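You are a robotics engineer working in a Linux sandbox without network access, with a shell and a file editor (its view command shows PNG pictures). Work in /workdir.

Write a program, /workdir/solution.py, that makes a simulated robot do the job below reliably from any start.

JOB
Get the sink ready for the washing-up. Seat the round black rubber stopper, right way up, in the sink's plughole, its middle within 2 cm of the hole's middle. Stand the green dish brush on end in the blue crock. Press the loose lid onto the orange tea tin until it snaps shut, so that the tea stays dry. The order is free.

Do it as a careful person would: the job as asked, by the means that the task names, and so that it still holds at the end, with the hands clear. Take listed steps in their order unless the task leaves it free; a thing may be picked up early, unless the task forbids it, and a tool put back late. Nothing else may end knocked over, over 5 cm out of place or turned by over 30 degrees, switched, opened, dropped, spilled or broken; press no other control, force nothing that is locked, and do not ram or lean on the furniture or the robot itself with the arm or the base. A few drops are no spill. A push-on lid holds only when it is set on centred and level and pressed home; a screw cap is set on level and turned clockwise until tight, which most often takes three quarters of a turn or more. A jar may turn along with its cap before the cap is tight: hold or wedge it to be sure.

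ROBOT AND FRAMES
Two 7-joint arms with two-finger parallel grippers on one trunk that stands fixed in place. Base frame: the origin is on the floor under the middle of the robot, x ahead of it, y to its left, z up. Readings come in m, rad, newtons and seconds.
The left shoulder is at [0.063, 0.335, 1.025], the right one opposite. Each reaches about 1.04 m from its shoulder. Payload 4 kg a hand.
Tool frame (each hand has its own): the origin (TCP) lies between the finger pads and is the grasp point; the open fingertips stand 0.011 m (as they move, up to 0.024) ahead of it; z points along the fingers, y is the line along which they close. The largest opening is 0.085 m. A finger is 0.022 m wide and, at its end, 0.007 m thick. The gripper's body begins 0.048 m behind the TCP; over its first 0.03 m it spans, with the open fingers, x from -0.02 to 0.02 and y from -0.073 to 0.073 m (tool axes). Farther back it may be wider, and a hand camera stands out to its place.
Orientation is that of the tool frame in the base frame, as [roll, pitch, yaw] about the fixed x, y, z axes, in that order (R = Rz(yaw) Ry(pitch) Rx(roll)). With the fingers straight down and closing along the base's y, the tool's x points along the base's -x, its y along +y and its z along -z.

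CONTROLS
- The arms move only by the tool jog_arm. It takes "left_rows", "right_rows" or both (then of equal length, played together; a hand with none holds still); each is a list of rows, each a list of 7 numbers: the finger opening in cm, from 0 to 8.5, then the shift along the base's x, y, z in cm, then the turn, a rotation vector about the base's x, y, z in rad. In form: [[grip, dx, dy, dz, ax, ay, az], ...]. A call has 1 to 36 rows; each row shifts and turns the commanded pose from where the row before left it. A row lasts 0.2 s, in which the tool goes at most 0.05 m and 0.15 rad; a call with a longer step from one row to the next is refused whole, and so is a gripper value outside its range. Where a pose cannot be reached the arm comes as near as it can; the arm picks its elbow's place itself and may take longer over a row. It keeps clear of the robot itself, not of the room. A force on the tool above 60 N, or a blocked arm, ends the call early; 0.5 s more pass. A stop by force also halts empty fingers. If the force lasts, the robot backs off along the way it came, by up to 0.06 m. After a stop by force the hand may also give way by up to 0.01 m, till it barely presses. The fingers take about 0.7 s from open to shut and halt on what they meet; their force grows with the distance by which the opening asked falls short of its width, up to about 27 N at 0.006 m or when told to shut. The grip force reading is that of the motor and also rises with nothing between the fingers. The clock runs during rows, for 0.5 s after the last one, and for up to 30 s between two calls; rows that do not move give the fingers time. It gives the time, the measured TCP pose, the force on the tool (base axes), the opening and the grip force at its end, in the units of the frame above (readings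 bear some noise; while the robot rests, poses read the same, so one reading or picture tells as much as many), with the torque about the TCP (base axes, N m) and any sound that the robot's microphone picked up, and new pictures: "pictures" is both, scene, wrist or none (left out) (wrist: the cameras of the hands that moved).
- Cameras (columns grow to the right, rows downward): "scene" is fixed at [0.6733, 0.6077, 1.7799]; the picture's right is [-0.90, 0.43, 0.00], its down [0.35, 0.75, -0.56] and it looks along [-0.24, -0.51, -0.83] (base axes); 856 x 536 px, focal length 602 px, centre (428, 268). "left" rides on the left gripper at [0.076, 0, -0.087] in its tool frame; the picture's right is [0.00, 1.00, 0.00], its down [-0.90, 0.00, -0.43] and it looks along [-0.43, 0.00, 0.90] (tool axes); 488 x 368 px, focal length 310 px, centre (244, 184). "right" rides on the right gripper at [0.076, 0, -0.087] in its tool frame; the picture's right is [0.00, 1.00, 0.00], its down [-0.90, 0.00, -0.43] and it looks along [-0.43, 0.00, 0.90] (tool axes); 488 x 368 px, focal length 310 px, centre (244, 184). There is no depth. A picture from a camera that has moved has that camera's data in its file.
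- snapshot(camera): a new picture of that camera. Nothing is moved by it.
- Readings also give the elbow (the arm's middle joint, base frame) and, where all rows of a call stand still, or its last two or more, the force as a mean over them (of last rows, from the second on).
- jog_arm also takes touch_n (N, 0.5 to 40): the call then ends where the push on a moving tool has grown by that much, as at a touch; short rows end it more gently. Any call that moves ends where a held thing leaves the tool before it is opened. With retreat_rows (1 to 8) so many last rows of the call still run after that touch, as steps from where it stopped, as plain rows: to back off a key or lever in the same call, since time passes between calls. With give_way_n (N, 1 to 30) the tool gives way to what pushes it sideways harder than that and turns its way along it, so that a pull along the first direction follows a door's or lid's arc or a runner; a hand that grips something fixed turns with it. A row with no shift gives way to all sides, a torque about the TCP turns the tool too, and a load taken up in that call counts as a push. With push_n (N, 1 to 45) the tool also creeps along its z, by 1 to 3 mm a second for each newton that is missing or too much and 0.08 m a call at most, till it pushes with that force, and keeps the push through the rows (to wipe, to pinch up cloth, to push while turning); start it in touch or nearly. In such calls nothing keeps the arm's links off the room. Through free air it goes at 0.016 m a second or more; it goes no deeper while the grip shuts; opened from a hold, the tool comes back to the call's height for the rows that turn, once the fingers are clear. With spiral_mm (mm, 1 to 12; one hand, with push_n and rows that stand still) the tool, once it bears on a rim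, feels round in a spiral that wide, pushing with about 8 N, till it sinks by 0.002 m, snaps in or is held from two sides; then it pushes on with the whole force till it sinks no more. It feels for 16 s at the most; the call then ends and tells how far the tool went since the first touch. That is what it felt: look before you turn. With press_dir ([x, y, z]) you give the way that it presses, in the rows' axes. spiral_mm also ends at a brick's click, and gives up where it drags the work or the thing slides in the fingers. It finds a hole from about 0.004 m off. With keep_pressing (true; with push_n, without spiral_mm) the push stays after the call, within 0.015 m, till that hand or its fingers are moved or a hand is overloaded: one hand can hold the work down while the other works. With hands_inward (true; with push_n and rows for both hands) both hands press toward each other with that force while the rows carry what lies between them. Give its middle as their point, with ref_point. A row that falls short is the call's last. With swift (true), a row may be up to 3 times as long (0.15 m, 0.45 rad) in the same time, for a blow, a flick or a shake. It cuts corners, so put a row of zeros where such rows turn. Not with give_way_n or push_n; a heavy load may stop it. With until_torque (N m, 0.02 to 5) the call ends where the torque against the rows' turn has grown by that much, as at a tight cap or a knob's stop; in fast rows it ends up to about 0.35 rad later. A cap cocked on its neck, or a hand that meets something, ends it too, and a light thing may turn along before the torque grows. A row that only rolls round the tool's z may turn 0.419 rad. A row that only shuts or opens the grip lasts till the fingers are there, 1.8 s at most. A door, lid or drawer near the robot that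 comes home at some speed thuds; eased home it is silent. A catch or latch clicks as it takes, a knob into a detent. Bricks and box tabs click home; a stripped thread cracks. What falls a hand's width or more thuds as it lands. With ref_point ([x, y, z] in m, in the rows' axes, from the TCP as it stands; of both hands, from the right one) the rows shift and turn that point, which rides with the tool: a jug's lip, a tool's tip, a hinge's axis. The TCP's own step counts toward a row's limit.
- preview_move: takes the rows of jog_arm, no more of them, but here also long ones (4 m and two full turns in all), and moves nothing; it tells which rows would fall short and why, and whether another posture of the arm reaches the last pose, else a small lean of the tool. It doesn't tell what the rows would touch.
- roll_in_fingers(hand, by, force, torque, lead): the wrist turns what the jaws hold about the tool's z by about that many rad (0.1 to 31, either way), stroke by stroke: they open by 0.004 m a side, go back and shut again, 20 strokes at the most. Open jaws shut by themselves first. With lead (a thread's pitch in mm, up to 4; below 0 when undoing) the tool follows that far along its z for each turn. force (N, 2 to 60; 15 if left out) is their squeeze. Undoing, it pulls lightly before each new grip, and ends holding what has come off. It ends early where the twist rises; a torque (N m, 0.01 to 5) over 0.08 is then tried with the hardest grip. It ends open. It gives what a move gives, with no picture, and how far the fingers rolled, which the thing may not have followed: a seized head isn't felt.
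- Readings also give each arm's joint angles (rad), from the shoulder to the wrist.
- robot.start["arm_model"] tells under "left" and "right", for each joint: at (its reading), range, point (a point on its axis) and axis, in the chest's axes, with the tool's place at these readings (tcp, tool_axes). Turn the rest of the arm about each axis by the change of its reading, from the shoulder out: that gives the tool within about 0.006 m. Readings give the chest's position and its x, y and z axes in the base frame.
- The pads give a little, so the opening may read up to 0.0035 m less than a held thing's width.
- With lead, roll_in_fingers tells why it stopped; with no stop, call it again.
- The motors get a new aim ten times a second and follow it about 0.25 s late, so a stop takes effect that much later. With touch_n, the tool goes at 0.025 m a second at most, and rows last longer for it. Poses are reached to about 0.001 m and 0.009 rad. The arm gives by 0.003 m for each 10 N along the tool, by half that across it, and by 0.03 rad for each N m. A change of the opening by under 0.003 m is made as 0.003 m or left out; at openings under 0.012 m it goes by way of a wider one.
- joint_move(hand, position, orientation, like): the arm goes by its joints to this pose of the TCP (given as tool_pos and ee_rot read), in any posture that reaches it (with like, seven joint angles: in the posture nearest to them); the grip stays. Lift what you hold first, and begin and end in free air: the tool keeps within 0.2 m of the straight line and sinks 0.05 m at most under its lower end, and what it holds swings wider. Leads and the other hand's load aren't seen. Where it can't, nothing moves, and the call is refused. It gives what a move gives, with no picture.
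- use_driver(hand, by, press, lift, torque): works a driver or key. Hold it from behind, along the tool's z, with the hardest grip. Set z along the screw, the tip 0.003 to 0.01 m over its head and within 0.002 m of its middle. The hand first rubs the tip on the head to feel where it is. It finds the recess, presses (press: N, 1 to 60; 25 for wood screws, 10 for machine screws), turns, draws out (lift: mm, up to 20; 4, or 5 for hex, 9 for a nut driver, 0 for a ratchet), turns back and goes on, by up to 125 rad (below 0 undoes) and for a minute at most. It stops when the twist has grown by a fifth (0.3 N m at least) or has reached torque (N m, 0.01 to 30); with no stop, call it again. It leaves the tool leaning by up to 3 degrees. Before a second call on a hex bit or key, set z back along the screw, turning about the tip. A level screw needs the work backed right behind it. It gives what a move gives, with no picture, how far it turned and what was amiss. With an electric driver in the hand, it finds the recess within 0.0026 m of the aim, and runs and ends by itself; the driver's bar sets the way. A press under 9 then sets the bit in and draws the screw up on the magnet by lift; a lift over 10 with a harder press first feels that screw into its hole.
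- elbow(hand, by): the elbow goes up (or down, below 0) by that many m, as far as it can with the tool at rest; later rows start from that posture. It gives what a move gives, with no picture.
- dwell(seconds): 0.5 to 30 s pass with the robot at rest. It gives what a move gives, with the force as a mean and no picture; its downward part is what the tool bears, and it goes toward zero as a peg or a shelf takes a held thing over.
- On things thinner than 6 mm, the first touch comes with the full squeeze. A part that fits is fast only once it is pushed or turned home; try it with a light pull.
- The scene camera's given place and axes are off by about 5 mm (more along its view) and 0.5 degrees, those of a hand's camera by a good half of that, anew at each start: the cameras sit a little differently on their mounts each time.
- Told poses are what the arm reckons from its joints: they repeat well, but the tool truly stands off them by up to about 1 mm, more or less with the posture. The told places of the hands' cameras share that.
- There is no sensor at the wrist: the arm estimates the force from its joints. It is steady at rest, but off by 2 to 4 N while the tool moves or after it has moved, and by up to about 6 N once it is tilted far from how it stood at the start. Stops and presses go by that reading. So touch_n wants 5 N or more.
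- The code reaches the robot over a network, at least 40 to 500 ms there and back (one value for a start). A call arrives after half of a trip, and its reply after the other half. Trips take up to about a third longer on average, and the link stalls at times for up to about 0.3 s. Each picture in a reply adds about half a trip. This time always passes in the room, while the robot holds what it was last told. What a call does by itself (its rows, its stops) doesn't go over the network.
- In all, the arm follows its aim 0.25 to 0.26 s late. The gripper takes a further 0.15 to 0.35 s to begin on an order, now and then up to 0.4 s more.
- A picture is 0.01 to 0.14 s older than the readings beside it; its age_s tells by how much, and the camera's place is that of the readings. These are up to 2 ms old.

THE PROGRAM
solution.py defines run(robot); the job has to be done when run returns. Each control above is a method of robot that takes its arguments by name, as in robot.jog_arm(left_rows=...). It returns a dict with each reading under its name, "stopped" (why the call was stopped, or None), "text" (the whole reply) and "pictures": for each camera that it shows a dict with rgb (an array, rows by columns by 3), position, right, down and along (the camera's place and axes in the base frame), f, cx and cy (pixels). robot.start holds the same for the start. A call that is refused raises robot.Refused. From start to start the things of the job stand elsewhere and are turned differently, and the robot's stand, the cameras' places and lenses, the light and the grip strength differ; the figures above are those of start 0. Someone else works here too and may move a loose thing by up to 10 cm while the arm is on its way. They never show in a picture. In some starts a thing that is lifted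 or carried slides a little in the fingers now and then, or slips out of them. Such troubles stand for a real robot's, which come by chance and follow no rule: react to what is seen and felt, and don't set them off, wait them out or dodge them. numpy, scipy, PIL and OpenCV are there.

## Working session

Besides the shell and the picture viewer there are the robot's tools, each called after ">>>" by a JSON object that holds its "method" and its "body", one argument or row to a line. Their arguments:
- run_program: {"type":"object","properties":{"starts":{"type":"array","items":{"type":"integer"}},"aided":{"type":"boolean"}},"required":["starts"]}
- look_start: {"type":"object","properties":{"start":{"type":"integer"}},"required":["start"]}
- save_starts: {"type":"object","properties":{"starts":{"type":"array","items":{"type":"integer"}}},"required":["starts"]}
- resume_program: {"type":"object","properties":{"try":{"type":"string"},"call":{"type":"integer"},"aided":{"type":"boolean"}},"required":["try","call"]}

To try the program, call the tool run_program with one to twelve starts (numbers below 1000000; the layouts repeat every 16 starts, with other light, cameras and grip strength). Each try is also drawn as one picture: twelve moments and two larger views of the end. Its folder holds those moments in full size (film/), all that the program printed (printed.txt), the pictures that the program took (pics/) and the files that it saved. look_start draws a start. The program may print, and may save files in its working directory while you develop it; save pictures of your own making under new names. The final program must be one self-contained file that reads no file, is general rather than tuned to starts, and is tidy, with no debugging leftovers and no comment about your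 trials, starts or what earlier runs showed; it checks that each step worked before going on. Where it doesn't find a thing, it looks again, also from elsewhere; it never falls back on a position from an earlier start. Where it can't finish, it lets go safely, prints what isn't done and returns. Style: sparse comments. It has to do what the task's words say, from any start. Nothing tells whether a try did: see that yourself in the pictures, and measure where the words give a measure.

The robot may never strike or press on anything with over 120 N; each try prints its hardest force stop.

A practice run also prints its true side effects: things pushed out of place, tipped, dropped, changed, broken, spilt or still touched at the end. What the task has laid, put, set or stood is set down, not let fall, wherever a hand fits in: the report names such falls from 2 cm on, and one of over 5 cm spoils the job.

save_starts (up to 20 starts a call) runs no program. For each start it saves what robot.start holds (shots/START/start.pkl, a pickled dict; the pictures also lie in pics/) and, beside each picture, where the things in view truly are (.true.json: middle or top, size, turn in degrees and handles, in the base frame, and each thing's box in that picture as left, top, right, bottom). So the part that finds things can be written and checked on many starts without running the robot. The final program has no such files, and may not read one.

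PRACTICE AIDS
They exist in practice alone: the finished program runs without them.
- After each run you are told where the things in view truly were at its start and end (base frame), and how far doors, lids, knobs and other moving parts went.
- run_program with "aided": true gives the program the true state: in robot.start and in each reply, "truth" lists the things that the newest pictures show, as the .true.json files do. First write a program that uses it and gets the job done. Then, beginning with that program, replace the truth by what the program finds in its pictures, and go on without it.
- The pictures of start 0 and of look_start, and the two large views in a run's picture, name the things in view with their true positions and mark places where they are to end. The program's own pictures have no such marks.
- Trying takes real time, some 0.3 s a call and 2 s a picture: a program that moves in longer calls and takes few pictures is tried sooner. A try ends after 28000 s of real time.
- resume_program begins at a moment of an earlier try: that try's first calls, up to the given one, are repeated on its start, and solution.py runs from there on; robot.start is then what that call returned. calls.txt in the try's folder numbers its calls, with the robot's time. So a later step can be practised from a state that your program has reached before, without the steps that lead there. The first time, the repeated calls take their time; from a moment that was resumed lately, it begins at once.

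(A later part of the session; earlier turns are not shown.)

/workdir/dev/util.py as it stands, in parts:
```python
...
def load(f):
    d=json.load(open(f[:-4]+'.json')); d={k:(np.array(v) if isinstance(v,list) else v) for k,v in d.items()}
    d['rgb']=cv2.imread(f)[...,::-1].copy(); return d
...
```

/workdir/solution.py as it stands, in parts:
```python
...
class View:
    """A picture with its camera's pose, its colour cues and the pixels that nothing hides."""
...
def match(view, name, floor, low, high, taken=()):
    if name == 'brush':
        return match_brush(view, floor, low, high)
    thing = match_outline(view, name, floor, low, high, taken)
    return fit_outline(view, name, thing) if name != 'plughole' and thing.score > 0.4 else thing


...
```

View /workdir/runs/037_start162/film.png

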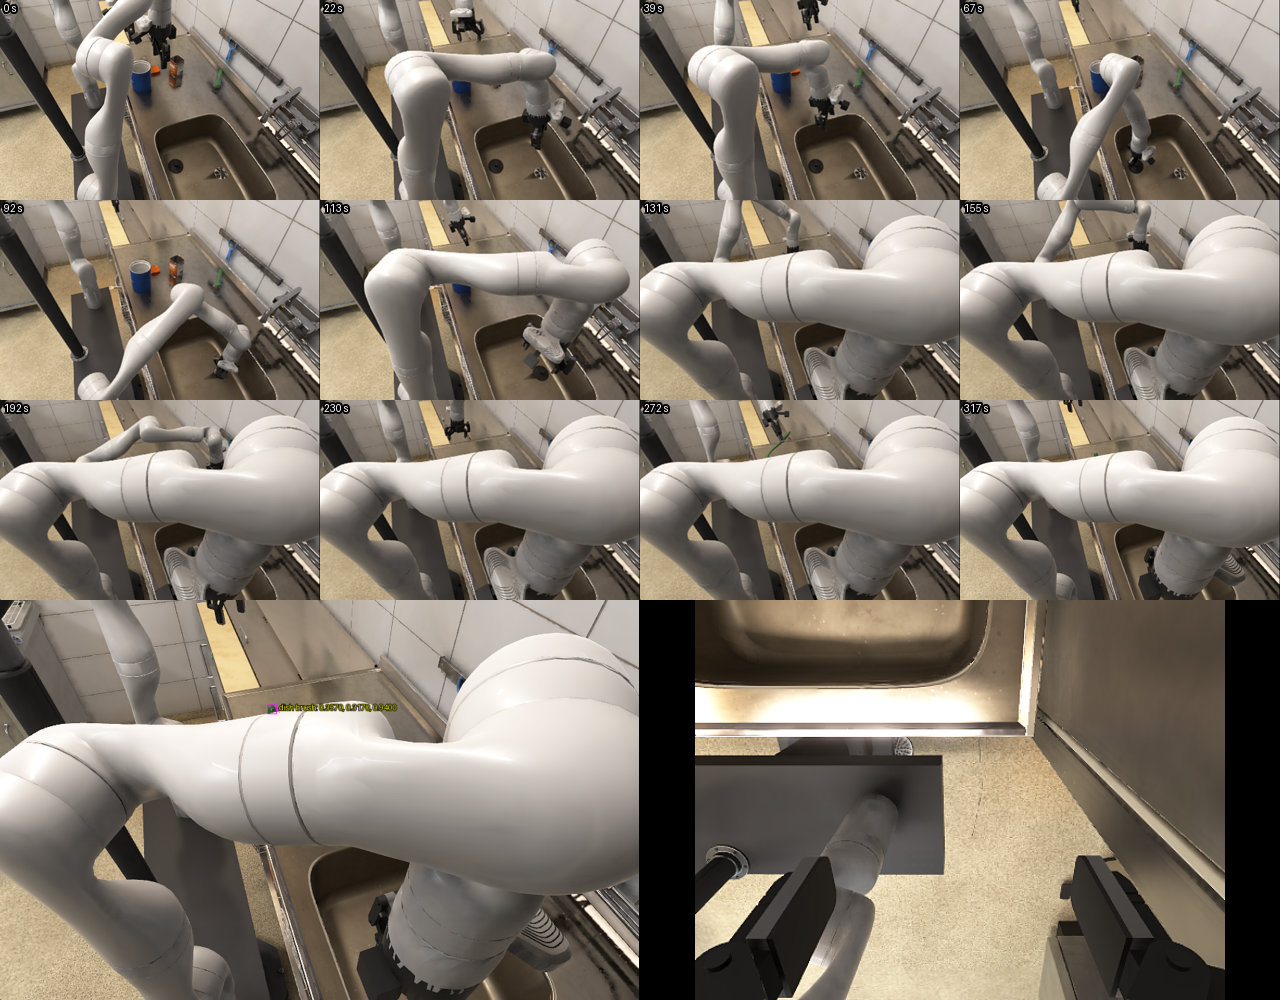

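```bash
cd /workdir; python3 -c "
import cv2, numpy as np, glob
fs=sorted(glob.glob('runs/037_start162/pics/*.png'))
fs=[f for f in fs if 'scene' not in f and '000_' not in f]
ims=[]
for f in fs:
    im=cv2.imread(f); im=cv2.resize(im,(366,276))
    cv2.putText(im,f.split('/')[-1],(4,18),0,0.6,(0,255,255),2)
    ims.append(im)
while len(ims)%5: ims.append(np.zeros_like(ims[0]))
M=np.vstack([np.hstack(ims[i:i+5]) for i in range(0,len(ims),5)])
cv2.imwrite('view/m162.png',M); print(M.shape)
"
```

```text
(1380, 1830, 3)
```

View /workdir/view/m162.png

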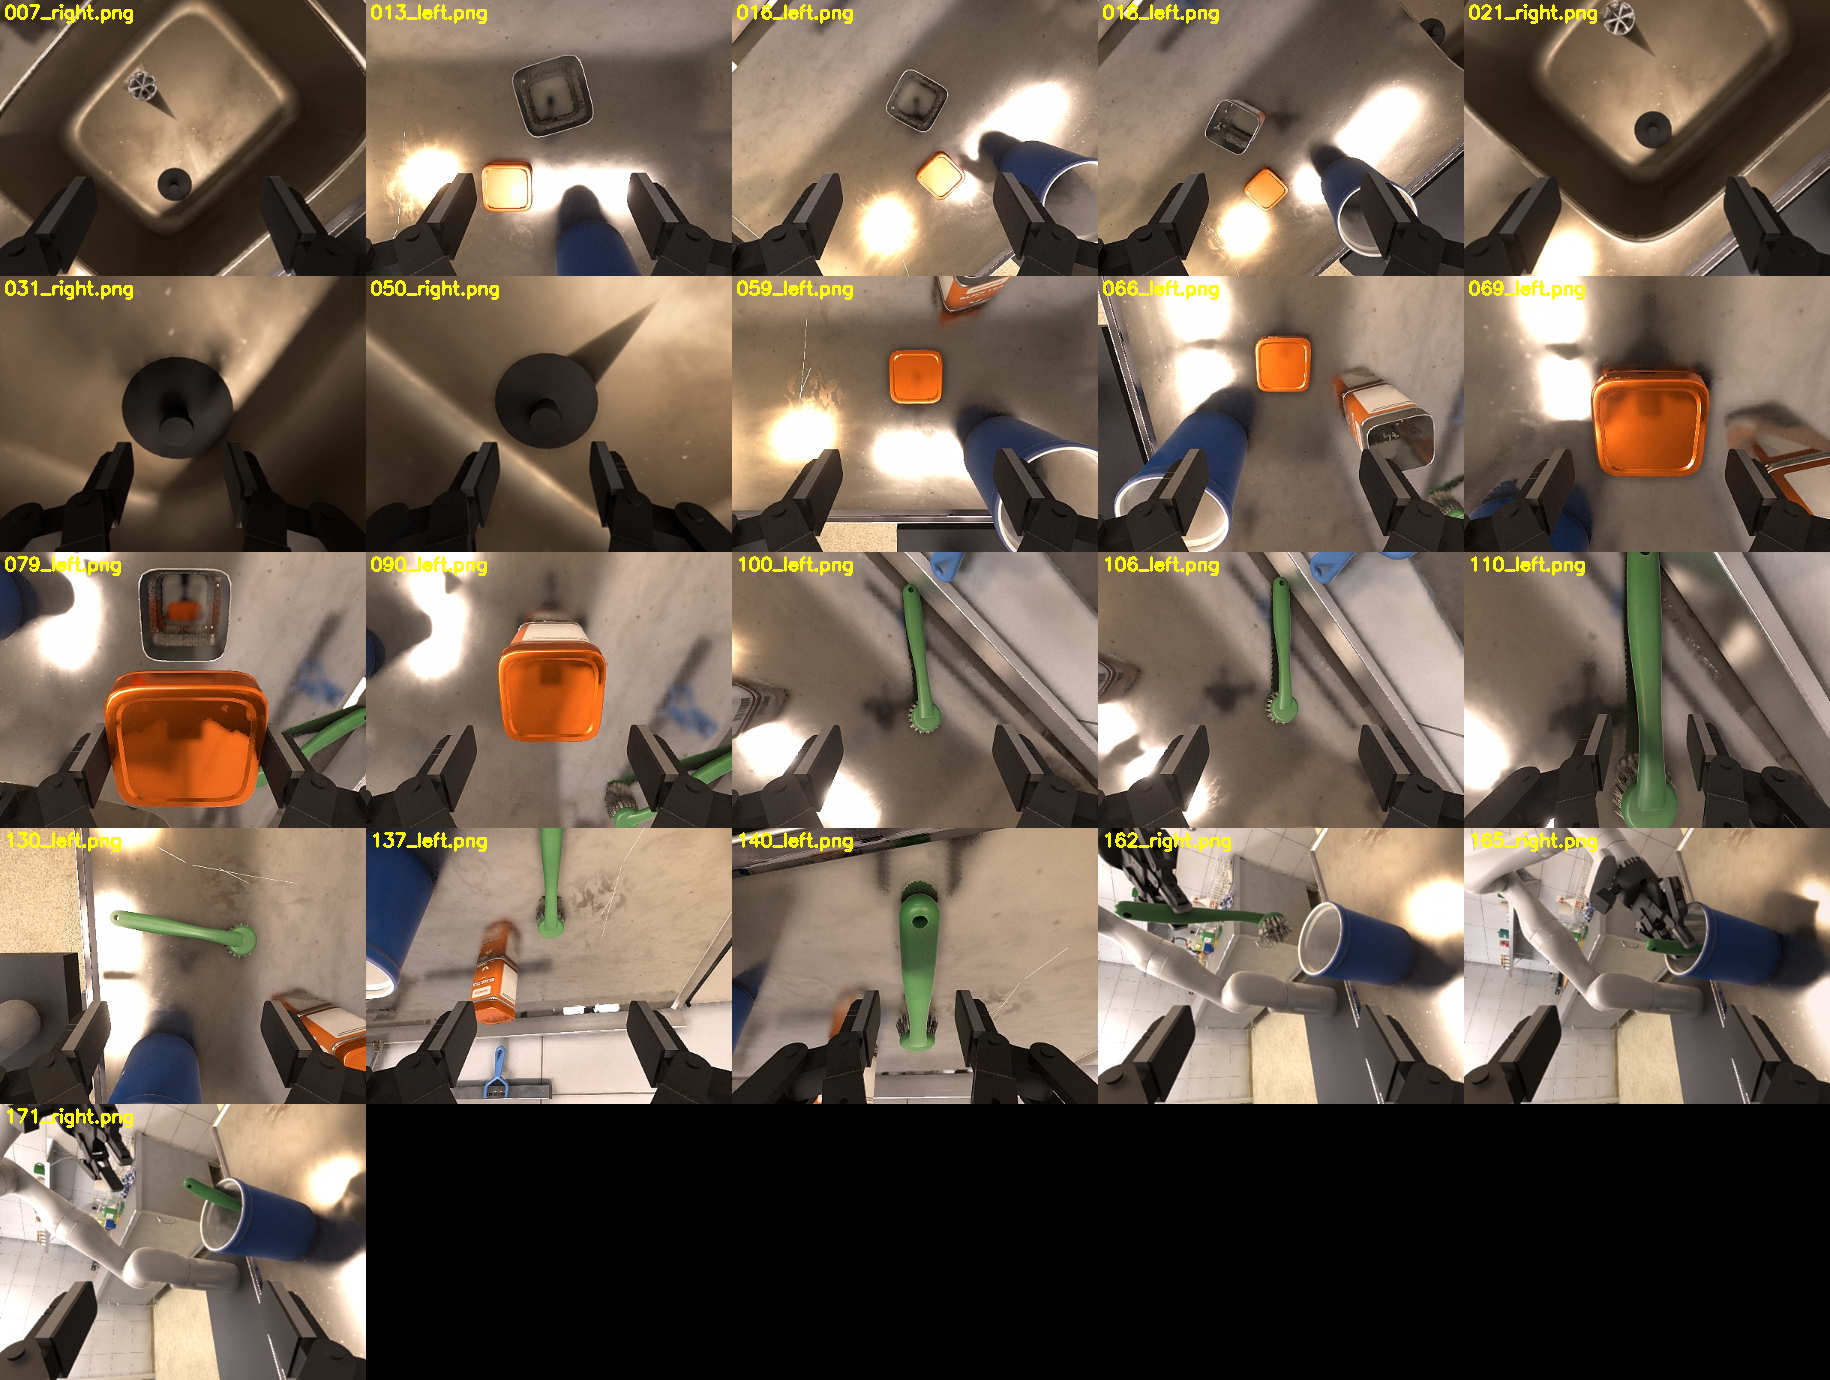

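```bash
cd /workdir; cat runs/037_start162/pics/050_right.json; echo; grep -n "^def \|^class \|^[A-Z_]* = " solution.py | head -150; for s in 159 160 161; do ls runs/037_start$s/pics | grep png | tr '\n' ' '; echo; done; ls shots | tr '\n' ' '
```

```text
{"position": [0.5833, -0.3432, 0.7936], "right": [-0.7103, 0.7039, -0.0042], "down": [0.6321, 0.6404, 0.4362], "along": [0.3097, 0.3072, -0.8998], "f": 309.5, "cx": 244.0, "cy": 184.0, "age_s": 0.045}
14:CAMERA = np.array([0.076, 0, -0.087])
15:SIGHT = np.array([-0.28, 0, 0.96])
16:OPEN = 0.085
17:HANDS = ('left', 'right')
18:OTHER = {'left': 'right', 'right': 'left'}
20:HEADROOM = 0.175
23:SHAPES = {
34:class Trouble(Exception):
38:class Refusal(Trouble):
42:def turn(axis, angle):
46:def heading(yaw):
50:def unit(v):
54:def gap(a, b):
58:def downward(yaw):
63:def aligned(a, b):
68:def brush_spine(brush, along):
77:def outline(shape, count=80):
90:class View:
135:def fit_edges(view, model, start, spread, image, signed=True, least=0.03):
176:PAD_EDGES = np.array([
185:def camera_errors(view, p, R):
196:def ground_grid(low, high, z, step):
201:def correlate(image, points, weights, step):
210:def ramp(value, low, high):
214:def match_outline(view, name, floor, low, high, taken, step=0.002):
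262:def fit_outline(view, name, thing):
284:def main_axis(points):
288:def green_blobs(view):
302:def match_brush(view, floor, low, high):
334:def match(view, name, floor, low, high, taken=()):
341:def brush_in_place(view, brush):
357:def brush_in_crock(view, crock):
364:def lid_inverted(view, lid):
372:def held_lid(view, p, R, guess):
387:def held_brush(view, p, R):
406:def finger_tip(width):
410:def hand_balls(width):
424:PADS = 12
427:def placed(balls, p, R):
431:def to_box(points, half):
436:def to_segment(points, a, b):
442:class Room:
498:class Arm:
545:def dense(routes):
564:class Body:
826:LIKELY = {'plughole': 0.68, 'stopper': 0.6, 'lid': 0.62, 'tin': 0.7, 'crock': 0.55, 'brush': 0.8}
827:SURE = {'plughole': np.inf, 'stopper': 0.85, 'lid': 0.8, 'tin': np.inf, 'crock': 0.8, 'brush': 0.8}
829:LOOKOUTS = {COUNTER: [(-0.05, 0.55), (-0.2, 0.8), (0.12, 0.38), (0.12, 0.75), (-0.22, 0.38), (-0.05, 0.95), (0.15, 0)],
831:TRAVEL = COUNTER + HEADROOM + 0.07
832:CROCK_FLOOR = COUNTER + 0.013
833:LID_SEAT = COUNTER + 0.1
838:HOOKS = list(product(np.arange(4) * np.pi / 2, (-1, 1)))
845:def top_of(name, thing):
849:def fingertip_drop(R, width):
854:def stopper_grasps(stopper):
861:def lid_grasps(lid, leans):
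869:def brush_grasps(brush, holds):
886:def lid_balls(held):
892:def brush_balls(held):
897:def stopper_balls(held):
901:GRIPS = {'stopper': Grip(0.05, 0, 0.03, stopper_balls),
906:def stopper_route(hole, held, p, R, middle, spin):
914:def lid_route(tin, held, yaw, side):
930:def brush_route(crock, held, yaw, lean, shift):
942:class Finder(Body):
1029:class Job(Finder):
1363:def run(robot):
000_left.png 000_right.png 000_scene.png 003_right.png 008_right.png 017_left.png 019_left.png 023_left.png 027_right.png 039_right.png 049_right.png 056_right.png 074_right.png 082_left.png 090_left.png 093_left.png 104_left.png 113_left.png 124_left.png 131_right.png 135_right.png 150_left.png 153_left.png 159_left.png 
000_left.png 000_right.png 000_scene.png 002_right.png 008_left.png 012_right.png 023_right.png 031_right.png 039_right.png 058_right.png 066_left.png 073_left.png 076_left.png 087_left.png 096_left.png 107_left.png 113_right.png 117_right.png 133_left.png 136_left.png 142_left.png 
000_left.png 000_right.png 000_scene.png 003_right.png 006_right.png 013_left.png 015_left.png 018_left.png 021_right.png 034_right.png 052_right.png 062_left.png 068_left.png 071_left.png 081_left.png 092_left.png 103_left.png 109_left.png 113_left.png 127_right.png 130_right.png 136_right.png 
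0 1 10 107 11 12 123 13 134 14 15 2 3 4 5 6 7 8 9 
```

>>> {"method": "save_starts", "body": {
  "starts": [162]
}}

```text
shots/162: start.pkl, pics/000_scene.true.json, pics/000_right.true.json, pics/000_left.true.json
```

```bash
cd /workdir; sed -n 1,33p solution.py; sed -n 90,133p solution.py; python3 - <<'E'
import json
for c in ('scene','right','left'):
    d=json.load(open(f'shots/162/pics/000_{c}.true.json'))
    print(c, json.dumps(d)[:1800])
E
python3 - <<'E'
import cv2, numpy as np
fs=['runs/037_start159/pics/113_left.png','runs/037_start160/pics/096_left.png','runs/037_start161/pics/092_left.png','runs/037_start162/pics/090_left.png',
'runs/037_start159/pics/074_right.png','runs/037_start160/pics/058_right.png','runs/037_start161/pics/052_right.png','runs/037_start162/pics/050_right.png',
'runs/037_start159/pics/159_left.png','runs/037_start160/pics/142_left.png','runs/037_start161/pics/136_right.png','runs/037_start162/pics/171_right.png']
ims=[]
for f in fs:
    im=cv2.resize(cv2.imread(f),(440,332)); cv2.putText(im,f.split('start')[1].replace('/pics',''),(4,18),0,0.6,(0,255,255),2); ims.append(im)
cv2.imwrite('view/m037.png',np.vstack([np.hstack(ims[i:i+4]) for i in range(0,12,4)]))
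E
```

```text
"""Get the sink ready: stopper in the plughole, lid on the tea tin, brush in the crock."""
from collections import namedtuple
from contextlib import suppress
from itertools import product

import cv2
import numpy as np
from scipy.ndimage import map_coordinates
from scipy.optimize import least_squares
from scipy.spatial.transform import Rotation as Rot

Y, Z = np.eye(3)[1:]
COUNTER, BASIN = 0.832, 0.611
CAMERA = np.array([0.076, 0, -0.087])
SIGHT = np.array([-0.28, 0, 0.96])
OPEN = 0.085
HANDS = ('left', 'right')
OTHER = {'left': 'right', 'right': 'left'}
# Between two places the whole arm and its load stay this high above the counter.
HEADROOM = 0.175

Shape = namedtuple('Shape', 'half corner top')
SHAPES = {
    'plughole': Shape(0.033, 0.033, 0.001),
    'stopper': Shape(0.0425, 0.0425, 0.003),
    'lid': Shape(0.0385, 0.016, 0.0165),
    'tin': Shape(0.036, 0.015, 0.113),
    'crock': Shape(0.057, 0.057, 0.160),
}
# pos is the middle of the thing's foot. A brush's yaw points to its head, and it is flat when on its back.
Thing = namedtuple('Thing', 'pos yaw score flat', defaults=[False])


class View:
    """A picture with its camera's pose, its colour cues and the pixels that nothing hides."""

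    def __init__(self, picture, shift=0.0):
        self.eye = np.array(picture['position']) + shift
        self.axes = np.array([picture[k] for k in ('right', 'down', 'along')])
        self.f = picture['f']
        self.centre = np.array([picture['cx'], picture['cy']]) - 0.5
        rgb = cv2.GaussianBlur(np.asarray(picture['rgb'], np.float32), (0, 0), 0.7)
        r, g, b = cv2.split(rgb)
        self.log = np.log(rgb + 15)
        self.light = self.log.mean(2)
        self.orange = np.minimum((r - g) / (r + 12), 0.7 * (r - b) / (r + 12))
        self.green = (g - np.maximum(r, b)) / (g + 40)
        self.blue = (b - np.maximum(r, g)) / (b + 20)
        self.rubber = 2.5 * (b - r) / (b + r + 15) - self.light
        self.free = np.ones(r.shape, np.float32)

    def hide(self, balls):
        for *middle, radius in balls:
            depth = (middle - self.eye) @ self.axes[2]
            if depth > radius + 0.01:
                u, v = np.clip(self.project(middle), -5000, 5000)
                cv2.circle(self.free, (int(u), int(v)), int(1.1 * self.f * radius / depth) + 2, 0, -1)
        return self

    def project(self, points):
        local = (points - self.eye) @ self.axes.T
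        return self.centre + self.f * local[..., :2] / np.maximum(local[..., 2:], 1e-3)

    def meet(self, pixels, point, normal):
        """Where the rays of these pixels meet a plane."""
        rays = (pixels - self.centre) / self.f @ self.axes[:2] + self.axes[2]
        return self.eye + rays * ((point - self.eye) @ normal / (rays @ normal))[..., None]

    def sample(self, image, pixels, mode='constant'):
        return map_coordinates(image, [pixels[..., 1], pixels[..., 0]], order=1, mode=mode)

    def sees(self, points):
        return self.sample(self.free, self.project(points)) > 0.99

    def warp(self, image, grid, border=cv2.BORDER_REPLICATE):
        return cv2.remap(image, self.project(grid).astype(np.float32), None, cv2.INTER_LINEAR, borderMode=border)

scene {"time_s": 0.0, "things": [{"name": "rubber sink stopper", "centre": [0.42, -0.17, 0.627], "size": [0.086, 0.086, 0.032], "yaw": -90.0, "tilt": 0, "foot_top_z": [0.611, 0.643], "box": [451, 426, 492, 466]}, {"name": "sink's plughole", "top": [0.639, -0.287, 0.612], "size": [0.1, 0.1], "yaw": -90.0}, {"name": "dish brush", "centre": [0.857, 0.199, 0.851], "size": [0.22, 0.05, 0.039], "yaw": -130.0, "tilt": 0, "foot_top_z": [0.832, 0.871], "handles": [[0.893, 0.244, 0.845]], "box": [570, 184, 597, 240]}, {"name": "utensil crock", "centre": [0.361, 0.287, 0.912], "size": [0.125, 0.122, 0.16], "yaw": -100.0, "tilt": 0, "foot_top_z": [0.832, 0.992], "box": [351, 162, 406, 252]}, {"name": "tea tin", "centre": [0.616, 0.35, 0.888], "size": [0.074, 0.074, 0.113], "yaw": -74.0, "tilt": 0, "foot_top_z": [0.832, 0.945], "box": [453, 148, 494, 208]}]}
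right {"time_s": 0.0, "things": [{"name": "rubber sink stopper", "centre": [0.42, -0.17, 0.627], "size": [0.086, 0.086, 0.032], "yaw": -90.0, "tilt": 0, "foot_top_z": [0.611, 0.643], "box": [152, 75, 191, 115]}, {"name": "sink's plughole", "top": [0.639, -0.287, 0.612], "size": [0.1, 0.1], "yaw": -90.0}, {"name": "dish brush", "centre": [0.857, 0.199, 0.851], "size": [0.22, 0.05, 0.039], "yaw": -130.0, "tilt": 0, "foot_top_z": [0.832, 0.871], "handles": [[0.893, 0.244, 0.845]], "box": [301, 290, 372, 343]}, {"name": "utensil crock", "centre": [0.361, 0.287, 0.912], "size": [0.125, 0.122, 0.16], "yaw": -100.0, "tilt": 0, "foot_top_z": [0.832, 0.992], "box": [400, 35, 488, 152]}, {"name": "tea tin", "centre": [0.616, 0.35, 0.888], "size": [0.074, 0.074, 0.113], "yaw": -74.0, "tilt": 0, "foot_top_z": [0.832, 0.945], "box": [416, 202, 488, 283]}]}
left {"time_s": 0.0, "things": [{"name": "rubber sink stopper", "centre": [0.42, -0.17, 0.627], "size": [0.086, 0.086, 0.032], "yaw": -90.0, "tilt": 0, "foot_top_z": [0.611, 0.643], "box": [64, 111, 95, 144]}, {"name": "sink's plughole", "top": [0.639, -0.287, 0.612], "size": [0.1, 0.1], "yaw": -90.0}, {"name": "dish brush", "centre": [0.857, 0.199, 0.851], "size": [0.22, 0.05, 0.039], "yaw": -130.0, "tilt": 0, "foot_top_z": [0.832, 0.871], "handles": [[0.893, 0.244, 0.845]], "box": [198, 313, 277, 360]}, {"name": "utensil crock", "centre": [0.361, 0.287, 0.912], "size": [0.125, 0.122, 0.16], "yaw": -100.0, "tilt": 0, "foot_top_z": [0.832, 0.992], "box": [254, 88, 362, 207]}, {"name": "tea tin", "centre": [0.616, 0.35, 0.888], "size": [0.074, 0.074, 0.113], "yaw": -74.0, "tilt": 0, "foot_top_z": [0.832, 0.945], "box": [293, 233, 352, 312]}]}
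```

View /workdir/view/m037.png

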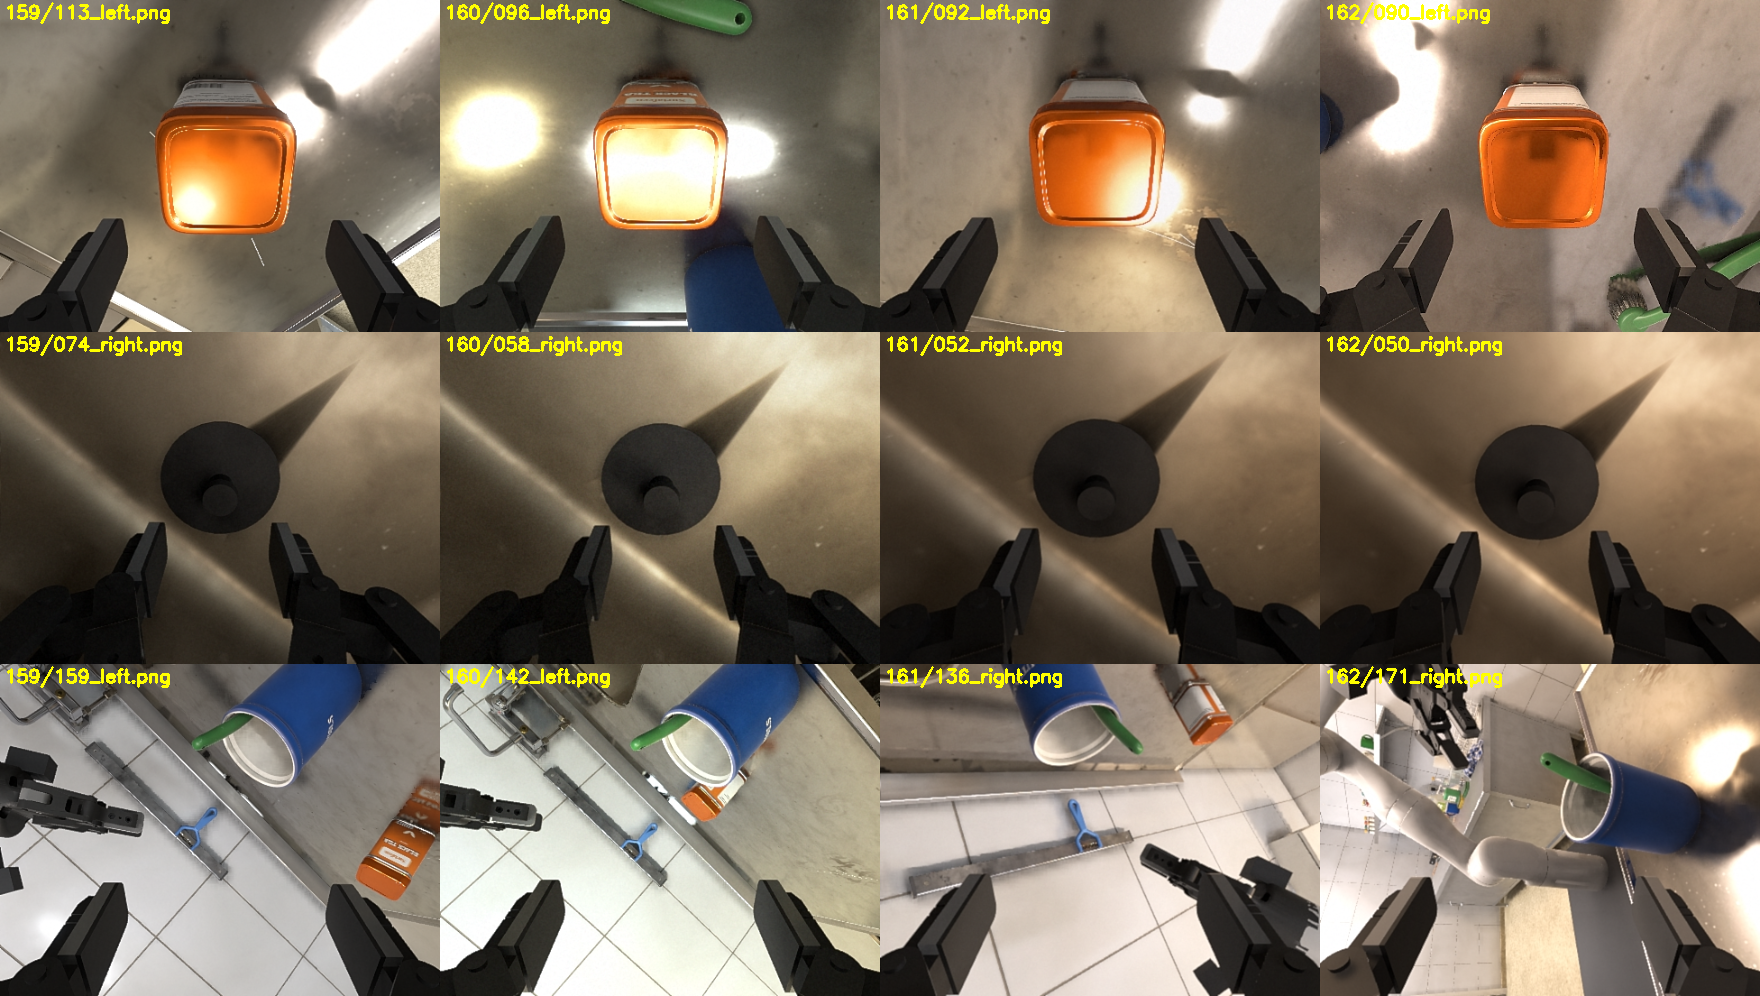

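```bash
cd /workdir; python3 - <<'E'
import cv2, json, numpy as np, sys
sys.dont_write_bytecode=True
import solution as S
f='runs/037_start162/pics/050_right'
pic=json.load(open(f+'.json')); pic['rgb']=cv2.imread(f+'.png')[...,::-1]
v=S.View(pic)
hole=np.array([0.639,-0.287,0.612])
t=S.match(v,'stopper',S.BASIN,hole[:2]-0.06,hole[:2]+0.06)
print(t, 'offset mm', 1000*np.linalg.norm(t.pos[:2]-hole[:2]))
E
cmp solution.py runs/037_start162/solution.py && echo identical; grep -n "open(\|truth\|imwrite\|pickle" solution.py; cat runs/036_*/printed.txt runs/037_*/printed.txt
```

```text
Thing(pos=array([ 0.64095069, -0.28902488,  0.611     ]), yaw=np.float64(0.00020549368108836334), score=0.9310458898544312, flat=False) offset mm 2.8116477668280866
identical
Trying again: the stopper is not where it was
Trying again: the stopper is not where it was
Trying again: it slipped out of the fingers
Trying again: the brush is not where it was
Trying again: the stopper is not where it was
Trying again: the stopper is not where it was
```

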